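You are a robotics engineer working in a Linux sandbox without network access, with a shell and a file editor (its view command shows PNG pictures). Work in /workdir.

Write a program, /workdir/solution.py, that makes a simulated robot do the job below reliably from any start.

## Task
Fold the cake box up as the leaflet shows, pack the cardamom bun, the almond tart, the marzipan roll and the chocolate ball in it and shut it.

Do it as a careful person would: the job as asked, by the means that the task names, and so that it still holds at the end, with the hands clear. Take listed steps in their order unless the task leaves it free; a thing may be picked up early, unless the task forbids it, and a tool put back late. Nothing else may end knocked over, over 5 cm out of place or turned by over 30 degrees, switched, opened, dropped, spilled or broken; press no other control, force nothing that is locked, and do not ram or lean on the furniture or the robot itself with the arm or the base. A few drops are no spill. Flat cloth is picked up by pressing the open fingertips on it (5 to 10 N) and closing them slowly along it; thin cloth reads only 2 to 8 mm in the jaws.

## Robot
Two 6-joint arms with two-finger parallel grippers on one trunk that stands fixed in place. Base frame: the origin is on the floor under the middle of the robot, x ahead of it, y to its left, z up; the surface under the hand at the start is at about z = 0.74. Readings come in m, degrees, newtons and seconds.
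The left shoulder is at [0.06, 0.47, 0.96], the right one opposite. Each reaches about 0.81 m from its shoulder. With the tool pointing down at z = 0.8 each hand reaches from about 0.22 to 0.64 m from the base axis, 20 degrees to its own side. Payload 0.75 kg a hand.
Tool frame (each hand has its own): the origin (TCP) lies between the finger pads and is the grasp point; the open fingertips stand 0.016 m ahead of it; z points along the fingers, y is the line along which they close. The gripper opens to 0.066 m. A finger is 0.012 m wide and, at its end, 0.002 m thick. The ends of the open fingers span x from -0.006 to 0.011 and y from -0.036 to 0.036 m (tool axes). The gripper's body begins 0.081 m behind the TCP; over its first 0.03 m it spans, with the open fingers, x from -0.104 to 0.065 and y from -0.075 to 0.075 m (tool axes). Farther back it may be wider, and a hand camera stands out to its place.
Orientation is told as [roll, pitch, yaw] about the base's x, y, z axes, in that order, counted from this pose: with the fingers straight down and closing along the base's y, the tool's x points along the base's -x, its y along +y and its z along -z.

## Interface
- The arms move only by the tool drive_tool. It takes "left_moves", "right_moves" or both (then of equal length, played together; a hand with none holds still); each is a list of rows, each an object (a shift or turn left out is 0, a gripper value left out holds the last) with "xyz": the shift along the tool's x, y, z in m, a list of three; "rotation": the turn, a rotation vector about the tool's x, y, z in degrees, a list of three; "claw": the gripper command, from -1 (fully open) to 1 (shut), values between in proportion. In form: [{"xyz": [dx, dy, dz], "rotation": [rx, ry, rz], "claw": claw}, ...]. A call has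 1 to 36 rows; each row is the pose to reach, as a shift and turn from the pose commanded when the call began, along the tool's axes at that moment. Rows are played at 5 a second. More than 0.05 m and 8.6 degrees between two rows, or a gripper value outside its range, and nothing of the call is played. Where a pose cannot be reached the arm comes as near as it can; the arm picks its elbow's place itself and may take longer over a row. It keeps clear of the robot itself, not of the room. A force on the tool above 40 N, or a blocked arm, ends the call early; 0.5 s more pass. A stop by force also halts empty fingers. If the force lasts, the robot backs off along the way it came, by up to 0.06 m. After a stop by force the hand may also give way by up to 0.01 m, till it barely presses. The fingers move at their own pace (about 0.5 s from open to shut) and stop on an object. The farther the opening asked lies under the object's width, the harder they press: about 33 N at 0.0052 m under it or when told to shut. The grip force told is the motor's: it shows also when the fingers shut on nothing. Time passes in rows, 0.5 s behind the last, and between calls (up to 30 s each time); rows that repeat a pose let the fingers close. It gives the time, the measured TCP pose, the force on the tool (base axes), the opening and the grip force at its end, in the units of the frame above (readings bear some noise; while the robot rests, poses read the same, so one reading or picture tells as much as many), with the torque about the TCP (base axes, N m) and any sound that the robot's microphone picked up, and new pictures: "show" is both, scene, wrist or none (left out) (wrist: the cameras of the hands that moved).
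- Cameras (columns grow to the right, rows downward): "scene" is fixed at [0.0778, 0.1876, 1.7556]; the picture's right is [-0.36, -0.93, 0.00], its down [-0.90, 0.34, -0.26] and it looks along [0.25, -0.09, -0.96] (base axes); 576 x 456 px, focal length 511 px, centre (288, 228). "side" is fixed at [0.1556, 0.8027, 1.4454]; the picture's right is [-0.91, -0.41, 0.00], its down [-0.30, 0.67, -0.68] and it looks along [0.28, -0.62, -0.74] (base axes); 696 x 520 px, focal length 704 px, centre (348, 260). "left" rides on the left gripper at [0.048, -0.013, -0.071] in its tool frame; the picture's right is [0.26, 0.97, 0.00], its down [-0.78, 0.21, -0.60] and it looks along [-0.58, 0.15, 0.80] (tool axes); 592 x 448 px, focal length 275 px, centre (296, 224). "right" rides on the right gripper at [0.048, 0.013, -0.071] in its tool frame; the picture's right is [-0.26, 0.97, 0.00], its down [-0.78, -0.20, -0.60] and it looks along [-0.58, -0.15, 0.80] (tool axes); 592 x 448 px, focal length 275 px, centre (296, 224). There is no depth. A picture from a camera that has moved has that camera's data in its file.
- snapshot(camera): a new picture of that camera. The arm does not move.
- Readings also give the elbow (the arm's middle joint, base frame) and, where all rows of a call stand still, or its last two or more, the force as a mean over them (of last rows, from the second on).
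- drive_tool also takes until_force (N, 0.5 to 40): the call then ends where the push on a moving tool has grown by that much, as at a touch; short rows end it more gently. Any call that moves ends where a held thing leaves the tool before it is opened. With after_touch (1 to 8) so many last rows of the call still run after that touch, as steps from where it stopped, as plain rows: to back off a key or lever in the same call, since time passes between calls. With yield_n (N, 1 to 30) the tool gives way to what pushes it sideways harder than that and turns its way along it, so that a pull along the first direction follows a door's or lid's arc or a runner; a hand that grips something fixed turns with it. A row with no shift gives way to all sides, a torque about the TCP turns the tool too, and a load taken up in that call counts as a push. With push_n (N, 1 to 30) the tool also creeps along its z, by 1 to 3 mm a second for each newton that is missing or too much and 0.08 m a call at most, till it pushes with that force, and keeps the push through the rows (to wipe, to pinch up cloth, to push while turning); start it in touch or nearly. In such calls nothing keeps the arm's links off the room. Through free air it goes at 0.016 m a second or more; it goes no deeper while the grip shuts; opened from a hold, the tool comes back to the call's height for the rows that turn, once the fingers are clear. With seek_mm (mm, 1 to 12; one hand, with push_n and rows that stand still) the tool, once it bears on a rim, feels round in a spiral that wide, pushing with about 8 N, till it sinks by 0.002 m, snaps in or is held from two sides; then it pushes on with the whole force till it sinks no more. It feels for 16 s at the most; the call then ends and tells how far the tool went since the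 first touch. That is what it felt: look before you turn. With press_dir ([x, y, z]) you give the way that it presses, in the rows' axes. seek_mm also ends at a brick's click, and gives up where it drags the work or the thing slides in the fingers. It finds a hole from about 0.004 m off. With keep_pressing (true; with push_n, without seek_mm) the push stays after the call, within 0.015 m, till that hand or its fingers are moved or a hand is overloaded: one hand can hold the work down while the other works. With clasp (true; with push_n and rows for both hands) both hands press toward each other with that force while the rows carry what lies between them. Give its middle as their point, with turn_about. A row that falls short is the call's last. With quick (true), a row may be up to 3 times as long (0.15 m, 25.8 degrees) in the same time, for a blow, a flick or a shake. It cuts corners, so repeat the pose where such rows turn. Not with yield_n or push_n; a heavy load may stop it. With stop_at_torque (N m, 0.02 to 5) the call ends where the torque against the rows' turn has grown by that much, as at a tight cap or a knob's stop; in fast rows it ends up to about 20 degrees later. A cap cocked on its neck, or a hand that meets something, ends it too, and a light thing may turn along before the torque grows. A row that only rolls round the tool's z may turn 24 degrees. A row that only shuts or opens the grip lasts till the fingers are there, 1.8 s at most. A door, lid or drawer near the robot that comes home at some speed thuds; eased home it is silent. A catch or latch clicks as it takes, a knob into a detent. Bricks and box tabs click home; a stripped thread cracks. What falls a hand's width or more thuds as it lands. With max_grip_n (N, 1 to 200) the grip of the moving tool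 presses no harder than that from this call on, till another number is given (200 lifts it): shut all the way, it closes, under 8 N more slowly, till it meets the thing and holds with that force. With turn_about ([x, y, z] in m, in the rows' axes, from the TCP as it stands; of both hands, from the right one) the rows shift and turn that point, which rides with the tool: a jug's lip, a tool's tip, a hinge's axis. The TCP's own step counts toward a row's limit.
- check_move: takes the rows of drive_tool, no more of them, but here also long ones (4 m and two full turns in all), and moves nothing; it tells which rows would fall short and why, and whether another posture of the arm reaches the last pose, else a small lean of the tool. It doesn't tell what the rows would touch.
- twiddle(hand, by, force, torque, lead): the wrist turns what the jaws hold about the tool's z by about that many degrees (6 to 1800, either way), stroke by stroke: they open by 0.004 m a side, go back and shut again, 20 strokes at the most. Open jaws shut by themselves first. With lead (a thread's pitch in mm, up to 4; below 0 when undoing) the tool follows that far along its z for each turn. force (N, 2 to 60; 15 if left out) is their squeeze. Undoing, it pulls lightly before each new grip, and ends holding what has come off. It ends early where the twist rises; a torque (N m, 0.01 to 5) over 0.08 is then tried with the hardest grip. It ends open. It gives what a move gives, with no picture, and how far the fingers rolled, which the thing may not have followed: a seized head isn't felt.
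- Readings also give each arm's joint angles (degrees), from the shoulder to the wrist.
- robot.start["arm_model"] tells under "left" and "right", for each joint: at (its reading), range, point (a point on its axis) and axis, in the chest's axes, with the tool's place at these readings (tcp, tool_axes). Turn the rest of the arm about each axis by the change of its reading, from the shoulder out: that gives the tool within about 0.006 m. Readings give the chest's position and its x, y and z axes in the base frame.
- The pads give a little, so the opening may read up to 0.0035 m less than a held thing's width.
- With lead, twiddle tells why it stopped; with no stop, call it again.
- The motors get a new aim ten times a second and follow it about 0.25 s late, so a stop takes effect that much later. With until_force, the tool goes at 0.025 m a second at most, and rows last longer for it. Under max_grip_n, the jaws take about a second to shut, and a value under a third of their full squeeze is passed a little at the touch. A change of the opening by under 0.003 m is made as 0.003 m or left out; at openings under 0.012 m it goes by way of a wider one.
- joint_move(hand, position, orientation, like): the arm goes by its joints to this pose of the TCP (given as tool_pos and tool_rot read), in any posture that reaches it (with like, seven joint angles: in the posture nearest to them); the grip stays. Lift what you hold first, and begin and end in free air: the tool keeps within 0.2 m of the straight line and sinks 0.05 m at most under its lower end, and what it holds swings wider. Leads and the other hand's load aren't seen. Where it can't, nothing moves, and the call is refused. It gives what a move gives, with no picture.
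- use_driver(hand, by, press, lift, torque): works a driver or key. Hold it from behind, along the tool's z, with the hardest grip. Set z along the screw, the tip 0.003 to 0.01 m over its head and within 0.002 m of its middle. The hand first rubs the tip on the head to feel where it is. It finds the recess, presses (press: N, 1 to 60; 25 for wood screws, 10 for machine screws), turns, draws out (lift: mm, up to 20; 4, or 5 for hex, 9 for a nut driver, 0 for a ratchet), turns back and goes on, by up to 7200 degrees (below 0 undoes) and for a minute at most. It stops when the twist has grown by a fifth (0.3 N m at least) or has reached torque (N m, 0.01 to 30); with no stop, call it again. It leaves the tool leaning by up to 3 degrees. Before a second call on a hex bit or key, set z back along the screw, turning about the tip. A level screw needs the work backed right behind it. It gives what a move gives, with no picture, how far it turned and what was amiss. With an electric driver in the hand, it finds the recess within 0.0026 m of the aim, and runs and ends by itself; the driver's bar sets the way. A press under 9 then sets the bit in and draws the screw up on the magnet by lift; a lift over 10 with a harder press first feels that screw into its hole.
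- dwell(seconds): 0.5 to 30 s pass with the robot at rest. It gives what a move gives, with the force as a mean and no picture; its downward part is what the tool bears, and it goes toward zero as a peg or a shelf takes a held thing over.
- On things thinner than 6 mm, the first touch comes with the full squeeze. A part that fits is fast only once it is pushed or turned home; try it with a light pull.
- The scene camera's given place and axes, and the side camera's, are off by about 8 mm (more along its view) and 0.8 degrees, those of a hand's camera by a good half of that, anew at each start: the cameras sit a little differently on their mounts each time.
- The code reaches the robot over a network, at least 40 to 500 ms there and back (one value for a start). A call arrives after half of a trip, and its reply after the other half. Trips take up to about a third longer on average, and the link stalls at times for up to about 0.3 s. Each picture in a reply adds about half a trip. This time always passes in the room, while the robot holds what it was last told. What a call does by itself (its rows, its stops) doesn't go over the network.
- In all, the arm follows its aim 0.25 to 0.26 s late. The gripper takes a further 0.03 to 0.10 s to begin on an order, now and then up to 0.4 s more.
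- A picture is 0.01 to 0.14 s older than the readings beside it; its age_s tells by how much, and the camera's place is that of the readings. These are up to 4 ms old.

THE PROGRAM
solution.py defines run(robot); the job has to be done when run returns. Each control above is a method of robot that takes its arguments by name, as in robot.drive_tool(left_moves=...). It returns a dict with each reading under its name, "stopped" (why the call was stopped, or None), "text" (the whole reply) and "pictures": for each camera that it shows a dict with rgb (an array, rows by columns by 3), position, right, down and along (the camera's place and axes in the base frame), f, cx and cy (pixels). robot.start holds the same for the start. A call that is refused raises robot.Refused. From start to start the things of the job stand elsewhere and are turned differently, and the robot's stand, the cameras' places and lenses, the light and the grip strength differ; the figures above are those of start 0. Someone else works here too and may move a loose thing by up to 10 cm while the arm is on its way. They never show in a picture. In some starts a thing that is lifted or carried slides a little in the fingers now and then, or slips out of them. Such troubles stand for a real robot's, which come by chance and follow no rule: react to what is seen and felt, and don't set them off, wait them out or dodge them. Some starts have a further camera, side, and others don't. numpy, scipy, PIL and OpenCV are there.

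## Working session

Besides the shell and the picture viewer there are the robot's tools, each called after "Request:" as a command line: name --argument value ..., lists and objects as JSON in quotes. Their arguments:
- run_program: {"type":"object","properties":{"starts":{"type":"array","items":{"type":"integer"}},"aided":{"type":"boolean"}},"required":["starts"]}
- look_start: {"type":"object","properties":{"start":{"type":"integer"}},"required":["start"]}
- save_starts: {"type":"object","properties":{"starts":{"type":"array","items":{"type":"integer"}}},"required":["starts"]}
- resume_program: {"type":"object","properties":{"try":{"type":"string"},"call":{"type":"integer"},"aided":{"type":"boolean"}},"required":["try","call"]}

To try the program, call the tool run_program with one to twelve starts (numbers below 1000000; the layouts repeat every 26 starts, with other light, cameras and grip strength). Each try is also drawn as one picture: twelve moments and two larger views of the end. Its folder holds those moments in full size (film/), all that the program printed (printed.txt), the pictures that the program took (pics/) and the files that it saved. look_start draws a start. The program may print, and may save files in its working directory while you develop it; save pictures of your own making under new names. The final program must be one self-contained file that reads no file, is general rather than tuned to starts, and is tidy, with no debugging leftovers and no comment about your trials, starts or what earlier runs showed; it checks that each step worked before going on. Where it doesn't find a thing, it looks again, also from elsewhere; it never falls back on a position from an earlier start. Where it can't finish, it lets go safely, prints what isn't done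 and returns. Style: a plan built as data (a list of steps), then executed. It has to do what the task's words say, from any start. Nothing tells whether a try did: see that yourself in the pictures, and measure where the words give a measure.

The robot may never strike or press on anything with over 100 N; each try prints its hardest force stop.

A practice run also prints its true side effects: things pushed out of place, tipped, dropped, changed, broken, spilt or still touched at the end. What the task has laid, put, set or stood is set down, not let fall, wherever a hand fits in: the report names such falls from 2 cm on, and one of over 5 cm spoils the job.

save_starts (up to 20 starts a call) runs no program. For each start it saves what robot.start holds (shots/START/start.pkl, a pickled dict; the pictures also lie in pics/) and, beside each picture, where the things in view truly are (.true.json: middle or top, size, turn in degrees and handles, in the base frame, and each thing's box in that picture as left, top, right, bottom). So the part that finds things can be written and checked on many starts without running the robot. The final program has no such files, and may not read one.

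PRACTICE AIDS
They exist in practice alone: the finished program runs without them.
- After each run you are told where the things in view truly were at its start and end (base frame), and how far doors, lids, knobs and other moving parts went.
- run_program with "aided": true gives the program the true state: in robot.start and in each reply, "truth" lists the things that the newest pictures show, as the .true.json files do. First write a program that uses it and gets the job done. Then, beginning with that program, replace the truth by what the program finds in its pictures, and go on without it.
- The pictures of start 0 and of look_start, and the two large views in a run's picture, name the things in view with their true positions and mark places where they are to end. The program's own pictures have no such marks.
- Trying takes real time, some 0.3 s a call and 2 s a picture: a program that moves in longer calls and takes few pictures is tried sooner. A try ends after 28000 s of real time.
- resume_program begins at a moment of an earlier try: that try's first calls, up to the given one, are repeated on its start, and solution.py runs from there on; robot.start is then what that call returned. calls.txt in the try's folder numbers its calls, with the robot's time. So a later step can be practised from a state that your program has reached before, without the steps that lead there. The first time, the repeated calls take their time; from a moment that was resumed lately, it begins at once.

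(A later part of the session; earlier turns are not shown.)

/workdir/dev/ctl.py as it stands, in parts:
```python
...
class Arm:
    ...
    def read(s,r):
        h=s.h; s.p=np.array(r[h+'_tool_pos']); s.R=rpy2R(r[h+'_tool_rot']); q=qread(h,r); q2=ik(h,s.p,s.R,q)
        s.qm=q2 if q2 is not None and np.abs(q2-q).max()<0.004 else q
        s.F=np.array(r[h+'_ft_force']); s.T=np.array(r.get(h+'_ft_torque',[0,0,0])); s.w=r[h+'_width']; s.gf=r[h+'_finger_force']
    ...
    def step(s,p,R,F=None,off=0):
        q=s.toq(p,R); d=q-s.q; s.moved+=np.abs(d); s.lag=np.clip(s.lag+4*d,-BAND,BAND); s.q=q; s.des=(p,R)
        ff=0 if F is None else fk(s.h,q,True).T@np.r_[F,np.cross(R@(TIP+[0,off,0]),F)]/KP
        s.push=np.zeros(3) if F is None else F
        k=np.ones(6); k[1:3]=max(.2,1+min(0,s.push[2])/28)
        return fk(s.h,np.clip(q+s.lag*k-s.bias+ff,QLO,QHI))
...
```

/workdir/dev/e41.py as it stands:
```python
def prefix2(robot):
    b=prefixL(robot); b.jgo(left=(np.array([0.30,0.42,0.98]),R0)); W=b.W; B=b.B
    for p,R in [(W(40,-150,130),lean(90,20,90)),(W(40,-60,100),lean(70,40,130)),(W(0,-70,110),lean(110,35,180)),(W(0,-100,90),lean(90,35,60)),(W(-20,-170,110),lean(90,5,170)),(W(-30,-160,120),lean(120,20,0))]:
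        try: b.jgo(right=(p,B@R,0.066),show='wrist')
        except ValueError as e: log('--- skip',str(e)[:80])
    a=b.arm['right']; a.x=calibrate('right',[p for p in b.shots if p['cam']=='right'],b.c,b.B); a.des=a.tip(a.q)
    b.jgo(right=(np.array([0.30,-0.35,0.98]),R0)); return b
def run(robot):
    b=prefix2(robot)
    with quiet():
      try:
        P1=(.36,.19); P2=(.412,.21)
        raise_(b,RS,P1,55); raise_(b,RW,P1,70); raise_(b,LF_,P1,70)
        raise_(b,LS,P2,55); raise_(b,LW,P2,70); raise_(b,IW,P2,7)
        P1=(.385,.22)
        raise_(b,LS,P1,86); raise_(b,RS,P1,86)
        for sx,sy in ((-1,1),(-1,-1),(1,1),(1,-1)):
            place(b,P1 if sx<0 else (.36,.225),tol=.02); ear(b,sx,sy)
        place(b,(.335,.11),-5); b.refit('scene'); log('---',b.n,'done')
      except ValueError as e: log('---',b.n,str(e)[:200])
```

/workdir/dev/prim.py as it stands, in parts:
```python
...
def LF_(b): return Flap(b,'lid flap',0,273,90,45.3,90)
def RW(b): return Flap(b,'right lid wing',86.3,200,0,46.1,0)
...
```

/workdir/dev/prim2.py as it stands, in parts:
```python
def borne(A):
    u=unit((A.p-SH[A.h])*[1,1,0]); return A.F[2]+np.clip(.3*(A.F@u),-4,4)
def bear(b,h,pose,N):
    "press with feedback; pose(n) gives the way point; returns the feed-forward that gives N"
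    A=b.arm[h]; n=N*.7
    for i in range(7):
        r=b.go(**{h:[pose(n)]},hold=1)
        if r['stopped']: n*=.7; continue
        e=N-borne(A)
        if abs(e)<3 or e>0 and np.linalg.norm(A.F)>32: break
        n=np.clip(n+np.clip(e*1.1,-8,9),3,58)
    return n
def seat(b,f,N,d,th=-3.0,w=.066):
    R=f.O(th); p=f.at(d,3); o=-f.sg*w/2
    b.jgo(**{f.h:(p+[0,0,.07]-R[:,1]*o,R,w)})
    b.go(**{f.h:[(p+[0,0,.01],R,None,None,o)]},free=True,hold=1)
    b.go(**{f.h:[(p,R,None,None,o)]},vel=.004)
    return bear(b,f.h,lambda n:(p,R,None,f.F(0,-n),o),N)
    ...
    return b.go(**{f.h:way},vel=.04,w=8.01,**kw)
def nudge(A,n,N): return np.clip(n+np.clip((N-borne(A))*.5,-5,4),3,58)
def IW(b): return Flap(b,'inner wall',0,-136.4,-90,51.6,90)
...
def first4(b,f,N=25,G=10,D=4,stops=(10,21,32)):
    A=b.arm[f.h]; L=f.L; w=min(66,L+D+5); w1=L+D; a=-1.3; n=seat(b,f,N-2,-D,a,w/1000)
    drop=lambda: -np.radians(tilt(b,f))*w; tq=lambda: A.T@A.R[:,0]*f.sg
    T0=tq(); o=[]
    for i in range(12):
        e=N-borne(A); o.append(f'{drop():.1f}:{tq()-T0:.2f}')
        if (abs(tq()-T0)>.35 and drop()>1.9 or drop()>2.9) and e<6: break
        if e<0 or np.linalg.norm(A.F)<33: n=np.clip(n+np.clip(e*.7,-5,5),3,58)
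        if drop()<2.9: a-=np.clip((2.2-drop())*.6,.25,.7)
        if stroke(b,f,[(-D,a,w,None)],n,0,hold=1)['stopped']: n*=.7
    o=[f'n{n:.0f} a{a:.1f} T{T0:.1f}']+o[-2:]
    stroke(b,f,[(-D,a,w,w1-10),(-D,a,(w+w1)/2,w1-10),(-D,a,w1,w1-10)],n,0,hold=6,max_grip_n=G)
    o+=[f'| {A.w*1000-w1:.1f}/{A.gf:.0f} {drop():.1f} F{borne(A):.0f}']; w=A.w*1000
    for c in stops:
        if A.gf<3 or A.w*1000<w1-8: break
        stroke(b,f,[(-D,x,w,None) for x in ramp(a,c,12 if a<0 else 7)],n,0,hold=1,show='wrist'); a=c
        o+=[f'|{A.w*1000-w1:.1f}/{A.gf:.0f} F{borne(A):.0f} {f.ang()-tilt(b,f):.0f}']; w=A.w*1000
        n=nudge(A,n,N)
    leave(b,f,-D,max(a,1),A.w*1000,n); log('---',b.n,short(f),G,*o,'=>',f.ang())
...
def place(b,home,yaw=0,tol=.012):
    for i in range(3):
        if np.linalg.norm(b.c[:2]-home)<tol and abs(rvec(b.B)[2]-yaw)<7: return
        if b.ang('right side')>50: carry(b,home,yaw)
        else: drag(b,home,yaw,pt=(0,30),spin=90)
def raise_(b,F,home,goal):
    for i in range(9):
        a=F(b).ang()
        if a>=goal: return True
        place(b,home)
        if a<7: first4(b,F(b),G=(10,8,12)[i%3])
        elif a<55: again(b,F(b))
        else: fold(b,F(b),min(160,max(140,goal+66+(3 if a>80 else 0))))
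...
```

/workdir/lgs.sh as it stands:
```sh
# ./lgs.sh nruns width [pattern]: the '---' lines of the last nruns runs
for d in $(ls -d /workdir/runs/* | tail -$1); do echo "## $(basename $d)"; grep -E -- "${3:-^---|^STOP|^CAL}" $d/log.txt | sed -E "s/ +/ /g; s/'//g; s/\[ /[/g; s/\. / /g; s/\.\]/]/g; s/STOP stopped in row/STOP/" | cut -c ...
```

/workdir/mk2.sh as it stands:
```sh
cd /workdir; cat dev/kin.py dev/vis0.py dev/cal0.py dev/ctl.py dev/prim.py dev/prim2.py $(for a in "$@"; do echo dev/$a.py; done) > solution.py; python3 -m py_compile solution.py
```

Request:
run_program --starts '[28,48,45,29]' --aided true

```text
start 28: the program ran to its end; ended at 263 s after 169 calls; force stops 0; side effects: cake box lid is still touched; cake box right dust is still touched; picture: runs/059_start28/film.png
truly, at the start (base frame, m): cake box middle [0.364, 0.149, 0.741], turned -4.0 degrees; cardamom bun middle [0.411, -0.212, 0.757], turned -89.0 degrees; cake box inside top [0.364, 0.151, 0.743], turned -4.0 degrees; almond tart middle [0.505, -0.293, 0.757], turned -5.0 degrees; marzipan roll middle [0.504, -0.206, 0.756], turned 6.0 degrees; chocolate ball middle [0.41, -0.295, 0.759], turned -89.0 degrees; cake box left front ear middle [0.239, 0.055, 0.741], turned to -0.0 degrees (shut 90.0, open 0.0); cake box front wall middle [0.357, 0.046, 0.741], turned to -0.0 degrees (shut 90.0, open 0.0); cake box wall top middle [0.355, 0.017, 0.741], turned to -0.0 degrees (shut 90.0, open 0.0); cake box left side middle [0.246, 0.158, 0.741], turned to -0.0 degrees (shut 90.0, open 0.0); cake box inner wall middle [0.353, -0.013, 0.741], turned to -0.0 degrees (shut 90.0, open 0.0); cake tray middle [0.459, -0.251, 0.745], turned -89.0 degrees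; cake box left back ear middle [0.253, 0.26, 0.741], turned to 0.0 degrees (shut 90.0, open 0.0); cake box right front ear middle [0.475, 0.039, 0.741], turned to -0.0 degrees (shut 90.0, open 0.0); cake box back wall middle [0.371, 0.252, 0.741], turned to -0.0 degrees (shut 90.0, open 0.0); cake box right side middle [0.482, 0.141, 0.741], turned to -0.0 degrees (shut 90.0, open 0.0)
truly, at the end (base frame, m): cake box middle [0.352, 0.189, 0.742], turned 0.0 degrees; cardamom bun middle [0.411, -0.212, 0.757], turned -89.0 degrees; cake box inside top [0.352, 0.191, 0.743], turned 0.0 degrees; almond tart middle [0.505, -0.293, 0.757], turned -5.0 degrees; marzipan roll middle [0.504, -0.206, 0.756], turned 6.0 degrees; chocolate ball middle [0.41, -0.295, 0.759], turned -89.0 degrees; cake box right lid wing middle [0.454, 0.394, 0.753], turned to 36.5 degrees (shut 90.0, open 0.0); cake box right back ear middle [0.455, 0.292, 0.765], turned to 0.0 degrees (shut 90.0, open 0.0); cake box lid middle [0.351, 0.391, 0.741], turned to 0.0 degrees (shut 90.0, open 0.0); cake box back wall middle [0.351, 0.293, 0.742], turned to -0.1 degrees (shut 90.0, open 0.0); cake box lid flap middle [0.351, 0.484, 0.741], turned to 0.1 degrees (shut 90.0, open 0.0); cake box right side middle [0.455, 0.19, 0.765], turned to 63.4 degrees (shut 90.0, open 0.0); cake box left lid wing middle [0.244, 0.394, 0.742], turned to 0.0 degrees (shut 90.0, open 0.0); cake box left back ear middle [0.233, 0.292, 0.742], turned to 0.0 degrees (shut 90.0, open 0.0); cake box left side middle [0.234, 0.189, 0.742], turned to 0.0 degrees (shut 90.0, open 0.0); cake box right front ear middle [0.456, 0.087, 0.765], turned to 0.0 degrees (shut 90.0, open 0.0)
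truly, parts that move: cake box left front ear turns from 90 (shut) to 0 (open) degrees: -0 at the start, -0 to -0 on the way, 0 at the end; cake box front wall turns from 90 (shut) to 0 (open) degrees: -0 at the start, -0 to 0.2 on the way, -0 at the end; cake box wall top turns from 90 (shut) to 0 (open) degrees: -0 at the start, -0 to -0 on the way, 0 at the end; cake box left side turns from 90 (shut) to 0 (open) degrees: -0 at the start, -0 to -0 on the way, 0 at the end; cake box inner wall turns from 90 (shut) to 0 (open) degrees: -0 at the start, -0 to -0 on the way, -0 at the end; cake box left back ear turns from 90 (shut) to 0 (open) degrees: 0 at the start, 0 to 0 on the way, 0 at the end; cake box right front ear turns from 90 (shut) to 0 (open) degrees: -0 at the start, -0 to -0 on the way, 0 at the end; cake box back wall turns from 90 (shut) to 0 (open) degrees: -0 at the start, -0.1 to -0 on the way, -0.1 at the end

start 48: the program ran to its end; ended at 245 s after 209 calls; force stops 0; side effects: cake box lid is still touched; cake box right dust is still touched; picture: runs/059_start48/film.png
truly, at the start (base frame, m): cake box middle [0.378, 0.155, 0.741], turned 2.0 degrees; cardamom bun middle [0.369, -0.141, 0.757], turned -163.0 degrees; cake box inside top [0.378, 0.156, 0.743], turned 2.0 degrees; almond tart middle [0.316, -0.253, 0.757], turned -79.0 degrees; marzipan roll middle [0.399, -0.229, 0.756], turned -68.0 degrees; chocolate ball middle [0.288, -0.162, 0.759], turned -163.0 degrees; cake box front wall middle [0.381, 0.052, 0.741], turned to -0.0 degrees (shut 90.0, open 0.0); cake box left side middle [0.26, 0.151, 0.741], turned to -0.0 degrees (shut 90.0, open 0.0); cake box wall top middle [0.382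, 0.022, 0.741], turned to -0.0 degrees (shut 90.0, open 0.0); cake box left front ear middle [0.263, 0.049, 0.741], turned to -0.0 degrees (shut 90.0, open 0.0); cake box inner wall middle [0.383, -0.008, 0.741], turned to -0.0 degrees (shut 90.0, open 0.0); cake tray middle [0.344, -0.198, 0.745], turned -163.0 degrees; cake box back wall middle [0.375, 0.258, 0.741], turned to -0.0 degrees (shut 90.0, open 0.0); cake box right side middle [0.496, 0.159, 0.741], turned to -0.0 degrees (shut 90.0, open 0.0); cake box right front ear middle [0.499, 0.056, 0.741], turned to -0.0 degrees (shut 90.0, open 0.0); cake box left back ear middle [0.257, 0.253, 0.741], turned to 0.0 degrees (shut 90.0, open 0.0)
truly, at the end (base frame, m): cake box middle [0.355, 0.187, 0.742], turned 1.0 degrees; cardamom bun middle [0.369, -0.141, 0.757], turned -163.0 degrees; cake box inside top [0.355, 0.189, 0.743], turned 1.0 degrees; almond tart middle [0.316, -0.253, 0.757], turned -79.0 degrees; marzipan roll middle [0.399, -0.229, 0.756], turned -68.0 degrees; chocolate ball middle [0.288, -0.162, 0.759], turned -163.0 degrees; cake box right lid wing middle [0.453, 0.394, 0.753], turned to 34.7 degrees (shut 90.0, open 0.0); cake box right back ear middle [0.451, 0.292, 0.767], turned to 0.1 degrees (shut 90.0, open 0.0); cake box lid middle [0.35, 0.388, 0.741], turned to 0.0 degrees (shut 90.0, open 0.0); cake box back wall middle [0.352, 0.29, 0.742], turned to -0.1 degrees (shut 90.0, open 0.0); cake box lid flap middle [0.347, 0.482, 0.741], turned to 0.1 degrees (shut 90.0, open 0.0); cake box right side middle [0.454, 0.19, 0.767], turned to 73.1 degrees (shut 90.0, open 0.0); cake box left lid wing middle [0.242, 0.389, 0.742], turned to 0.0 degrees (shut 90.0, open 0.0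); cake box left back ear middle [0.234, 0.287, 0.742], turned to 0.0 degrees (shut 90.0, open 0.0); cake box left side middle [0.237, 0.184, 0.742], turned to 0.0 degrees (shut 90.0, open 0.0); cake box right front ear middle [0.456, 0.087, 0.767], turned to -0.0 degrees (shut 90.0, open 0.0)
truly, parts that move: cake box front wall turns from 90 (shut) to 0 (open) degrees: -0 at the start, -0 to 0.2 on the way, 0 at the end; cake box left side turns from 90 (shut) to 0 (open) degrees: -0 at the start, -0 to -0 on the way, 0 at the end; cake box wall top turns from 90 (shut) to 0 (open) degrees: -0 at the start, -0 to -0 on the way, -0 at the end; cake box left front ear turns from 90 (shut) to 0 (open) degrees: -0 at the start, -0 to -0 on the way, 0 at the end; cake box inner wall turns from 90 (shut) to 0 (open) degrees: -0 at the start, -0 to -0 on the way, -0 at the end; cake box back wall turns from 90 (shut) to 0 (open) degrees: -0 at the start, -0.1 to -0 on the way, -0.1 at the end; cake box right side turns from 90 (shut) to 0 (open) degrees: -0 at the start, -0 to 131.4 on the way, 73.1 at the end; cake box right front ear turns from 90 (shut) to 0 (open) degrees: -0 at the start, -0 to -0 on the way, -0 at the end

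start 45: the program ran to its end; ended at 254 s after 218 calls; force stops 0; side effects: cake box lid is still touched; picture: runs/059_start45/film.png
truly, at the start (base frame, m): cake box middle [0.314, 0.13, 0.741], turned -5.0 degrees; cardamom bun middle [0.374, -0.297, 0.757], turned 47.0 degrees; cake box inside top [0.314, 0.132, 0.743], turned -5.0 degrees; almond tart middle [0.364, -0.173, 0.757], turned 131.0 degrees; marzipan roll middle [0.304, -0.236, 0.756], turned 142.0 degrees; chocolate ball middle [0.433, -0.238, 0.759], turned 47.0 degrees; cake box front wall middle [0.305, 0.027, 0.741], turned to -0.0 degrees (shut 90.0, open 0.0); cake box wall top middle [0.303, -0.002, 0.741], turned to -0.0 degrees (shut 90.0, open 0.0); cake box right front ear middle [0.423, 0.018, 0.741], turned to -0.0 degrees (shut 90.0, open 0.0); cake box inner wall middle [0.3, -0.032, 0.741], turned to -0.0 degrees (shut 90.0, open 0.0); cake box right side middle [0.432, 0.12, 0.741], turned to -0.0 degrees (shut 90.0, open 0.0); cake box left front ear middle [0.188, 0.038, 0.741], turned to -0.0 degrees (shut 90.0, open 0.0); cake box left side middle [0.196, 0.14, 0.741], turned to -0.0 degrees (shut 90.0, open 0.0); cake box back wall middle [0.323, 0.233, 0.741], turned to -0.0 degrees (shut 90.0, open 0.0); cake tray middle [0.367, -0.236, 0.745], turned 47.0 degrees; cake box right back ear middle [0.44, 0.223, 0.741], turned to 0.0 degrees (shut 90.0, open 0.0)
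truly, at the end (base frame, m): cake box middle [0.36, 0.191, 0.742], turned 1.0 degrees; cardamom bun middle [0.374, -0.297, 0.757], turned 47.0 degrees; cake box inside top [0.36, 0.193, 0.743], turned 1.0 degrees; almond tart middle [0.364, -0.173, 0.757], turned 131.0 degrees; marzipan roll middle [0.304, -0.236, 0.756], turned 142.0 degrees; chocolate ball middle [0.433, -0.238, 0.759], turned 47.0 degrees; cake box right lid wing middle [0.465, 0.397, 0.744], turned to 8.2 degrees (shut 90.0, open 0.0); cake box lid middle [0.358, 0.392, 0.741], turned to 0.0 degrees (shut 90.0, open 0.0); cake box right back ear middle [0.459, 0.295, 0.766], turned to 0.1 degrees (shut 90.0, open 0.0); cake box back wall middle [0.359, 0.294, 0.742], turned to -0.1 degrees (shut 90.0, open 0.0); cake box lid flap middle [0.356, 0.485, 0.741], turned to 0.1 degrees (shut 90.0, open 0.0); cake box right side middle [0.461, 0.192, 0.767], turned to 70.5 degrees (shut 90.0, open 0.0); cake box left lid wing middle [0.25, 0.394, 0.742], turned to 0.0 degrees (shut 90.0, open 0.0); cake box left back ear middle [0.241, 0.292, 0.742], turned to 0.1 degrees (shut 90.0, open 0.0); cake box left side middle [0.242, 0.189, 0.742], turned to 0.0 degrees (shut 90.0, open 0.0); cake tray middle [0.367, -0.236, 0.745], turned 47.0 degrees
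truly, parts that move: cake box front wall turns from 90 (shut) to 0 (open) degrees: -0 at the start, -0 to 0.1 on the way, -0 at the end; cake box wall top turns from 90 (shut) to 0 (open) degrees: -0 at the start, -0 to -0 on the way, 0 at the end; cake box right front ear turns from 90 (shut) to 0 (open) degrees: -0 at the start, -0 to -0 on the way, 0 at the end; cake box inner wall turns from 90 (shut) to 0 (open) degrees: -0 at the start, -0 to -0 on the way, 0 at the end; cake box right side turns from 90 (shut) to 0 (open) degrees: -0 at the start, -0 to 127.3 on the way, 70.5 at the end; cake box left front ear turns from 90 (shut) to 0 (open) degrees: -0 at the start, -0 to -0 on the way, 0 at the end; cake box left side turns from 90 (shut) to 0 (open) degrees: -0 at the start, -0 to 0.1 on the way, 0 at the end; cake box back wall turns from 90 (shut) to 0 (open) degrees: -0 at the start, -0.1 to -0 on the way, -0.1 at the end

start 29: the program ran to its end; ended at 369 s after 278 calls; force stops 0; side effects: cake box lid is still touched; cake box right dust is still touched; picture: runs/059_start29/film.png
truly, at the start (base frame, m): cake box middle [0.373, 0.099, 0.741], turned -2.0 degrees; cardamom bun middle [0.399, -0.226, 0.757], turned -41.0 degrees; cake box inside top [0.373, 0.101, 0.743], turned -2.0 degrees; almond tart middle [0.521, -0.211, 0.757], turned 43.0 degrees; marzipan roll middle [0.457, -0.154, 0.756], turned 54.0 degrees; chocolate ball middle [0.459, -0.283, 0.759], turned -41.0 degrees; cake box front wall middle [0.37, -0.004, 0.741], turned to -0.0 degrees (shut 90.0, open 0.0); cake box wall top middle [0.369, -0.034, 0.741], turned to -0.0 degrees (shut 90.0, open 0.0); cake box left front ear middle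 [0.252, 0.0, 0.741], turned to -0.0 degrees (shut 90.0, open 0.0); cake box left side middle [0.255, 0.103, 0.741], turned to -0.0 degrees (shut 90.0, open 0.0); cake box inner wall middle [0.368, -0.063, 0.741], turned to -0.0 degrees (shut 90.0, open 0.0); cake box right front ear middle [0.488, -0.007, 0.741], turned to -0.0 degrees (shut 90.0, open 0.0); cake box right side middle [0.491, 0.096, 0.741], turned to -0.0 degrees (shut 90.0, open 0.0); cake box back wall middle [0.376, 0.203, 0.741], turned to -0.0 degrees (shut 90.0, open 0.0); cake box left back ear middle [0.258, 0.205, 0.741], turned to 0.0 degrees (shut 90.0, open 0.0); cake tray middle [0.46, -0.217, 0.745], turned -41.0 degrees
truly, at the end (base frame, m): cake box middle [0.355, 0.187, 0.742], turned 2.0 degrees; cardamom bun middle [0.399, -0.226, 0.757], turned -41.0 degrees; cake box inside top [0.355, 0.189, 0.743], turned 2.0 degrees; almond tart middle [0.521, -0.211, 0.757], turned 43.0 degrees; marzipan roll middle [0.457, -0.154, 0.756], turned 54.0 degrees; chocolate ball middle [0.459, -0.283, 0.759], turned -41.0 degrees; cake box right lid wing middle [0.455, 0.395, 0.746], turned to 12.5 degrees (shut 90.0, open 0.0); cake box lid middle [0.348, 0.388, 0.741], turned to 0.0 degrees (shut 90.0, open 0.0); cake box right back ear middle [0.451, 0.293, 0.767], turned to 0.0 degrees (shut 90.0, open 0.0); cake box back wall middle [0.352, 0.29, 0.742], turned to -0.0 degrees (shut 90.0, open 0.0); cake box lid flap middle [0.345, 0.482, 0.742], turned to 0.1 degrees (shut 90.0, open 0.0); cake box left lid wing middle [0.241, 0.388, 0.742], turned to 0.1 degrees (shut 90.0, open 0.0); cake box right side middle [0.455, 0.191, 0.767], turned to 71.8 degrees (shut 90.0, open 0.0);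 cake box left back ear middle [0.234, 0.285, 0.742], turned to 0.0 degrees (shut 90.0, open 0.0); cake box left side middle [0.237, 0.183, 0.742], turned to 0.1 degrees (shut 90.0, open 0.0); cake box right front ear middle [0.459, 0.088, 0.767], turned to 0.1 degrees (shut 90.0, open 0.0)
truly, parts that move: cake box front wall turns from 90 (shut) to 0 (open) degrees: -0 at the start, -0 to 0.3 on the way, 0.3 at the end; cake box wall top turns from 90 (shut) to 0 (open) degrees: -0 at the start, -0 to -0 on the way, 0 at the end; cake box left front ear turns from 90 (shut) to 0 (open) degrees: -0 at the start, -0 to -0 on the way, 0 at the end; cake box left side turns from 90 (shut) to 0 (open) degrees: -0 at the start, -0 to 0.1 on the way, 0.1 at the end; cake box inner wall turns from 90 (shut) to 0 (open) degrees: -0 at the start, -0 to -0 on the way, 0 at the end; cake box right front ear turns from 90 (shut) to 0 (open) degrees: -0 at the start, -0 to 0.1 on the way, 0.1 at the end; cake box right side turns from 90 (shut) to 0 (open) degrees: -0 at the start, -0 to 127.8 on the way, 71.8 at the end; cake box back wall turns from 90 (shut) to 0 (open) degrees: -0 at the start, -0.6 to 0.1 on the way, -0 at the end
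```

```bash
cd /workdir; ./lgs.sh 4 250 '^---|^STOP'
```

```text
## 059_start28
--- 75 rs 10 n30 a-3.3 T1.1 1.9:-0.09 2.1:-0.60 | -0.5/10 2.5 F31 |-1.4/10 F25 4 |-3.2/10 F26 3 |-3.8/9 F26 4 => 12.4
--- 102 again D7 n22 |61/8 F19 |55/6 F22 63.0 => 33.5
--- 123 again D16 n15 |43/3 F9 |34/3 F18 118.2 => 63.4
--- 169 left hand would fall short: row 2, 3, 4, 5, 6 (row 2: the arm cant take that pose from this posture; short by 0.013 m and 3.0 degrees; another posture of the arm reaches the last pose)
## 059_start29
--- 71 rs 10 n27 a-3.7 T1.2 1.6:0.02 1.9:-0.89 | 1.6/9 1.8 F27 |-10.0/0 F25 -10 => 0.1
--- 104 rs 8 n31 a-4.2 T1.2 1.7:-0.81 2.2:-0.77 | 0.0/7 2.4 F37 |-0.8/7 F28 4 |-1.6/8 F27 4 |-9.4/0 F28 -22 => 7.4
--- 125 again D4 n15 |57/6 F13 |50/7 F21 48.6 => 22.1
--- 146 again D11 n15 |47/7 F8 |46/8 F21 64.0 => 32.1
--- 189 again D16 n15 |43/7 F10 |42/8 F22 75.7 => 41.0
--- 221 again D20 n15 |16/0 F4 |3/7 F23 127.8 => 71.9
--- 261 rlw 10 n25 a-2.4 T1.1 1.9:-0.71 2.4:-0.89 | 4.2/9 2.5 F31 |3.4/10 F27 5 |2.3/9 F25 8 |-12.3/0 F16 -21 => 8.9
--- 278 left hand would fall short: row 5, 6 (row 5: the arm cant take that pose from this posture; short by 0.004 m and 6.0 degrees; another posture of the arm reaches the last pose)
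## 059_start45
--- 73 rs 10 n28 a-3.0 T1.4 1.8:-0.22 2.2:-0.92 | 0.2/10 2.7 F30 |-0.5/8 F24 4 |-11.3/0 F25 -16 => 3.2
--- 106 rs 8 n33 a-3.1 T1.2 1.9:-0.54 2.1:-0.50 | 0.2/7 2.5 F33 |-0.5/6 F28 7 |-1.3/6 F27 8 |-2.4/7 F29 9 => 15.3
--- 129 again D9 n22 |57/7 F17 |50/7 F24 61.5 => 31.5
--- 150 again D15 n15 |45/1 F5 |43/7 F20 73.1 => 38.9
--- 182 again D19 n15 |28/1 F8 |3/8 F19 127.3 => 70.5
--- 218 left hand would fall short: row 2, 3, 4 (row 2: the arm cant take that pose from this posture; short by 0.003 m and 2.0 degrees; another posture of the arm reaches the last pose)
## 059_start48
--- 73 rs 10 n29 a-2.1 T1.3 1.8:-0.22 2.3:-0.75 | 1.7/9 2.0 F25 |1.1/10 F26 4 |0.4/8 F22 5 |-9.5/0 F24 -23 => 7.0
--- 96 again D4 n21 |54/8 F15 |50/6 F23 46.5 => 21.5
--- 117 again D11 n15 |47/10 F8 |46/7 F18 62.3 => 31.7
--- 173 again D15 n24 |31/0 F17 |3/8 F18 131.3 => 73.2
--- 209 left hand would fall short: row 2, 3, 4, 5, 6 (row 2: the arm cant take that pose from this posture; short by 0.015 m and 2.0 degrees; another posture of the arm reaches the last pose)
```

```bash
cd /workdir; python3 - <<'EOF'
s=open('dev/ctl.py').read()
s=s.replace("k=np.ones(6); k[1:3]=max(.2,1+min(0,s.push[2])/28)","k=np.ones(6); k[1:3]=np.maximum(np.where(s.lag[1:3]>0,.7,.2),1+min(0,s.push[2])/28)")
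open('dev/ctl.py','w').write(s)
s=open('dev/prim2.py').read()
s=s.replace("A=b.arm[h]; n=N*.7","A=b.arm[h]; n=N*.85")
s=s.replace("e=N-borne(A)\n        if abs(e)<3 or e>0 and np.linalg.norm(A.F)>32: break","e=N+3-borne(A)\n        if abs(e)<3.5 or e>0 and np.linalg.norm(A.F)>31: break")
s=s.replace("def nudge(A,n,N): return np.clip(n+np.clip((N-borne(A))*.5,-5,4),3,58)","def nudge(A,n,N): e=N-borne(A); return np.clip(n+np.clip(np.sign(e)*max(0,abs(e)-4)*.6,-5,5),3,58)")
s=s.replace("n=seat(b,f,N-2,-D,a,w/1000)","n=seat(b,f,N-3,-D,a,w/1000)")
s=s.replace("def raise_(b,F,home,goal):","def raise_(b,F,home,goal,yaw=0):").replace("        place(b,home)\n","        place(b,home,yaw,.016)\n")
open('dev/prim2.py','w').write(s)
s=open('dev/e41.py').read()
s=s.replace("raise_(b,RW,P1,70)","raise_(b,RW,(.36,.15),70,6)").replace("raise_(b,LF_,P1,70)","raise_(b,LF_,(.37,.16),70,3)")
open('dev/e41.py','w').write(s)
EOF
./mk2.sh e41
```

```text
(no output)
```

Request:
run_program --starts '[28,48,45]' --aided true

```text
start 28: the program ran to its end; ended at 560 s after 396 calls; force stops 2, the hardest at 47 N; side effects: cake box left side is still touched; picture: runs/060_start28/film.png
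truly, at the start (base frame, m): cake box middle [0.364, 0.149, 0.741], turned -4.0 degrees; cardamom bun middle [0.411, -0.212, 0.757], turned -89.0 degrees; cake box inside top [0.364, 0.151, 0.743], turned -4.0 degrees; almond tart middle [0.505, -0.293, 0.757], turned -5.0 degrees; marzipan roll middle [0.504, -0.206, 0.756], turned 6.0 degrees; chocolate ball middle [0.41, -0.295, 0.759], turned -89.0 degrees; cake box left front ear middle [0.239, 0.055, 0.741], turned to -0.0 degrees (shut 90.0, open 0.0); cake box front wall middle [0.357, 0.046, 0.741], turned to -0.0 degrees (shut 90.0, open 0.0); cake box wall top middle [0.355, 0.017, 0.741], turned to -0.0 degrees (shut 90.0, open 0.0); cake box left side middle [0.246, 0.158, 0.741], turned to -0.0 degrees (shut 90.0, open 0.0); cake box inner wall middle [0.353, -0.013, 0.741], turned to -0.0 degrees (shut 90.0, open 0.0); cake tray middle [0.459, -0.251, 0.745], turned -89.0 degrees; cake box left back ear middle [0.253, 0.26, 0.741], turned to 0.0 degrees (shut 90.0, open 0.0); cake box right front ear middle [0.475, 0.039, 0.741], turned to -0.0 degrees (shut 90.0, open 0.0); cake box back wall middle [0.371, 0.252, 0.741], turned to -0.0 degrees (shut 90.0, open 0.0); cake box right side middle [0.482, 0.141, 0.741], turned to -0.0 degrees (shut 90.0, open 0.0)
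truly, at the end (base frame, m): cake box middle [0.396, 0.216, 0.742], turned 1.0 degrees; cardamom bun middle [0.411, -0.212, 0.757], turned -89.0 degrees; cake box inside top [0.396, 0.218, 0.743], turned 1.0 degrees; almond tart middle [0.505, -0.293, 0.757], turned -5.0 degrees; marzipan roll middle [0.504, -0.206, 0.756], turned 6.0 degrees; chocolate ball middle [0.41, -0.295, 0.759], turned -89.0 degrees; cake box left side middle [0.277, 0.214, 0.741], turned to -0.0 degrees (shut 90.0, open 0.0); cake box left front ear middle [0.279, 0.111, 0.742], turned to 0.1 degrees (shut 90.0, open 0.0); cake box left back ear middle [0.276, 0.317, 0.742], turned to 0.0 degrees (shut 90.0, open 0.0); cake box front wall middle [0.397, 0.113, 0.742], turned to 0.0 degrees (shut 90.0, open 0.0); cake box back wall middle [0.394, 0.319, 0.742], turned to 0.0 degrees (shut 90.0, open 0.0); cake box wall top middle [0.398, 0.083, 0.742], turned to -0.0 degrees (shut 90.0, open 0.0); cake box inner wall middle [0.398, 0.053, 0.742], turned to 0.0 degrees (shut 90.0, open 0.0); cake box left lid wing middle [0.285, 0.419, 0.742], turned to 0.1 degrees (shut 90.0, open 0.0); cake box right side middle [0.499, 0.218, 0.765], turned to 62.5 degrees (shut 90.0, open 0.0); cake box lid middle [0.392, 0.417, 0.742], turned to -0.0 degrees (shut 90.0, open 0.0)
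truly, parts that move: cake box left front ear turns from 90 (shut) to 0 (open) degrees: -0 at the start, -0 to 0.1 on the way, 0.1 at the end; cake box front wall turns from 90 (shut) to 0 (open) degrees: -0 at the start, -0 to 0.4 on the way, 0 at the end; cake box wall top turns from 90 (shut) to 0 (open) degrees: -0 at the start, -0 to -0 on the way, -0 at the end; cake box left side turns from 90 (shut) to 0 (open) degrees: -0 at the start, -0 to 14.7 on the way, -0 at the end; cake box inner wall turns from 90 (shut) to 0 (open) degrees: -0 at the start, -0 to -0 on the way, 0 at the end; cake box left back ear turns from 90 (shut) to 0 (open) degrees: 0 at the start, 0 to 0.1 on the way, 0 at the end; cake box right front ear turns from 90 (shut) to 0 (open) degrees: -0 at the start, -0 to -0 on the way, -0 at the end; cake box back wall turns from 90 (shut) to 0 (open) degrees: -0 at the start, -0.7 to -0 on the way, 0 at the end

start 48: the program ran to its end; ended at 1320 s after 1304 calls; force stops 46, the hardest at 61 N; side effects: none; picture: runs/060_start48/film.png
truly, at the start (base frame, m): cake box middle [0.378, 0.155, 0.741], turned 2.0 degrees; cardamom bun middle [0.369, -0.141, 0.757], turned -163.0 degrees; cake box inside top [0.378, 0.156, 0.743], turned 2.0 degrees; almond tart middle [0.316, -0.253, 0.757], turned -79.0 degrees; marzipan roll middle [0.399, -0.229, 0.756], turned -68.0 degrees; chocolate ball middle [0.288, -0.162, 0.759], turned -163.0 degrees; cake box front wall middle [0.381, 0.052, 0.741], turned to -0.0 degrees (shut 90.0, open 0.0); cake box left side middle [0.26, 0.151, 0.741], turned to -0.0 degrees (shut 90.0, open 0.0); cake box wall top middle [0.382, 0.022, 0.741], turned to -0.0 degrees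 (shut 90.0, open 0.0); cake box left front ear middle [0.263, 0.049, 0.741], turned to -0.0 degrees (shut 90.0, open 0.0); cake box inner wall middle [0.383, -0.008, 0.741], turned to -0.0 degrees (shut 90.0, open 0.0); cake tray middle [0.344, -0.198, 0.745], turned -163.0 degrees; cake box back wall middle [0.375, 0.258, 0.741], turned to -0.0 degrees (shut 90.0, open 0.0); cake box right side middle [0.496, 0.159, 0.741], turned to -0.0 degrees (shut 90.0, open 0.0); cake box right front ear middle [0.499, 0.056, 0.741], turned to -0.0 degrees (shut 90.0, open 0.0); cake box left back ear middle [0.257, 0.253, 0.741], turned to 0.0 degrees (shut 90.0, open 0.0)
truly, at the end (base frame, m): cake box middle [0.335, 0.112, 0.742], turned -5.0 degrees; cardamom bun middle [0.369, -0.141, 0.757], turned -163.0 degrees; cake box inside top [0.335, 0.114, 0.743], turned -5.0 degrees; almond tart middle [0.316, -0.253, 0.757], turned -79.0 degrees; marzipan roll middle [0.399, -0.229, 0.756], turned -68.0 degrees; chocolate ball middle [0.288, -0.162, 0.759], turned -163.0 degrees; cake box right side middle [0.427, 0.104, 0.768], turned to 88.6 degrees (shut 90.0, open 0.0); cake box right front ear middle [0.391, 0.027, 0.769], turned to 77.0 degrees (shut 90.0, open 0.0); cake box right back ear middle [0.406, 0.188, 0.769], turned to 73.5 degrees (shut 90.0, open 0.0); cake box front wall middle [0.326, 0.009, 0.742], turned to 0.1 degrees (shut 90.0, open 0.0); cake box back wall middle [0.344, 0.215, 0.742], turned to -0.2 degrees (shut 90.0, open 0.0); cake box wall top middle [0.323, -0.02, 0.742], turned to -0.1 degrees (shut 90.0, open 0.0); cake box left front ear middle [0.257, 0.042, 0.775], turned to 83.6 degrees (shut 90.0, open 0.0); cake box left back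 ear middle [0.268, 0.207, 0.774], turned to 59.2 degrees (shut 90.0, open 0.0); cake box left side middle [0.236, 0.121, 0.767], turned to 73.7 degrees (shut 90.0, open 0.0); cake box inner wall middle [0.32, -0.049, 0.746], turned to 9.3 degrees (shut 90.0, open 0.0)
truly, parts that move: cake box front wall turns from 90 (shut) to 0 (open) degrees: -0 at the start, -0.1 to 0.6 on the way, 0.1 at the end; cake box left side turns from 90 (shut) to 0 (open) degrees: -0 at the start, -0 to 143.7 on the way, 73.7 at the end; cake box wall top turns from 90 (shut) to 0 (open) degrees: -0 at the start, -0.1 to 13.1 on the way, -0.1 at the end; cake box left front ear turns from 90 (shut) to 0 (open) degrees: -0 at the start, -22.9 to 151.2 on the way, 83.6 at the end; cake box inner wall turns from 90 (shut) to 0 (open) degrees: -0 at the start, -0 to 29.4 on the way, 9.3 at the end; cake box back wall turns from 90 (shut) to 0 (open) degrees: -0 at the start, -0.7 to 0.1 on the way, -0.2 at the end; cake box right side turns from 90 (shut) to 0 (open) degrees: -0 at the start, -0 to 150.8 on the way, 88.6 at the end; cake box right front ear turns from 90 (shut) to 0 (open) degrees: -0 at the start, -45 to 139.7 on the way, 77 at the end

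start 45: the program ran to its end; ended at 1265 s after 1188 calls; force stops 26, the hardest at 49 N; side effects: none; picture: runs/060_start45/film.png
truly, at the start (base frame, m): cake box middle [0.314, 0.13, 0.741], turned -5.0 degrees; cardamom bun middle [0.374, -0.297, 0.757], turned 47.0 degrees; cake box inside top [0.314, 0.132, 0.743], turned -5.0 degrees; almond tart middle [0.364, -0.173, 0.757], turned 131.0 degrees; marzipan roll middle [0.304, -0.236, 0.756], turned 142.0 degrees; chocolate ball middle [0.433, -0.238, 0.759], turned 47.0 degrees; cake box front wall middle [0.305, 0.027, 0.741], turned to -0.0 degrees (shut 90.0, open 0.0); cake box wall top middle [0.303, -0.002, 0.741], turned to -0.0 degrees (shut 90.0, open 0.0); cake box right front ear middle [0.423, 0.018, 0.741], turned to -0.0 degrees (shut 90.0, open 0.0); cake box inner wall middle [0.3, -0.032, 0.741], turned to -0.0 degrees (shut 90.0, open 0.0); cake box right side middle [0.432, 0.12, 0.741], turned to -0.0 degrees (shut 90.0, open 0.0); cake box left front ear middle [0.188, 0.038, 0.741], turned to -0.0 degrees (shut 90.0, open 0.0); cake box left side middle [0.196, 0.14, 0.741], turned to -0.0 degrees (shut 90.0, open 0.0); cake box back wall middle [0.323, 0.233, 0.741], turned to -0.0 degrees (shut 90.0, open 0.0); cake tray middle [0.367, -0.236, 0.745], turned 47.0 degrees; cake box right back ear middle [0.44, 0.223, 0.741], turned to 0.0 degrees (shut 90.0, open 0.0)
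truly, at the end (base frame, m): cake box middle [0.335, 0.111, 0.742], turned -5.0 degrees; cardamom bun middle [0.374, -0.297, 0.757], turned 47.0 degrees; cake box inside top [0.336, 0.113, 0.743], turned -5.0 degrees; almond tart middle [0.364, -0.173, 0.757], turned 131.0 degrees; marzipan roll middle [0.304, -0.236, 0.756], turned 142.0 degrees; chocolate ball middle [0.433, -0.238, 0.759], turned 47.0 degrees; cake box right side middle [0.427, 0.103, 0.768], turned to 88.6 degrees (shut 90.0, open 0.0); cake box right front ear middle [0.392, 0.027, 0.769], turned to 78.1 degrees (shut 90.0, open 0.0); cake box right back ear middle [0.405, 0.184, 0.769], turned to 79.2 degrees (shut 90.0, open 0.0); cake box front wall middle [0.327, 0.008, 0.742], turned to 0.1 degrees (shut 90.0, open 0.0); cake box back wall middle [0.344, 0.214, 0.742], turned to -0.2 degrees (shut 90.0, open 0.0); cake box wall top middle [0.324, -0.021, 0.742], turned to -0.1 degrees (shut 90.0, open 0.0); cake box left front ear middle [0.259, 0.04, 0.775], turned to 81.6 degrees (shut 90.0, open 0.0); cake box left back ear middle [0.272, 0.196, 0.775], turned to 78.4 degrees (shut 90.0, open 0.0); cake box left side middle [0.237, 0.12, 0.767], turned to 75.3 degrees (shut 90.0, open 0.0); cake box inner wall middle [0.322, -0.05, 0.746], turned to 10.1 degrees (shut 90.0, open 0.0)
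truly, parts that move: cake box front wall turns from 90 (shut) to 0 (open) degrees: -0 at the start, -0.1 to 0.2 on the way, 0.1 at the end; cake box wall top turns from 90 (shut) to 0 (open) degrees: -0 at the start, -0.1 to 14.5 on the way, -0.1 at the end; cake box right front ear turns from 90 (shut) to 0 (open) degrees: -0 at the start, -31.7 to 141.1 on the way, 78.1 at the end; cake box inner wall turns from 90 (shut) to 0 (open) degrees: -0 at the start, -0 to 31.7 on the way, 10.1 at the end; cake box right side turns from 90 (shut) to 0 (open) degrees: -0 at the start, -0 to 147.8 on the way, 88.6 at the end; cake box left front ear turns from 90 (shut) to 0 (open) degrees: -0 at the start, -27.1 to 148 on the way, 81.6 at the end; cake box left side turns from 90 (shut) to 0 (open) degrees: -0 at the start, -0 to 147.8 on the way, 75.3 at the end; cake box back wall turns from 90 (shut) to 0 (open) degrees: -0 at the start, -0.5 to 0.2 on the way, -0.2 at the end
```

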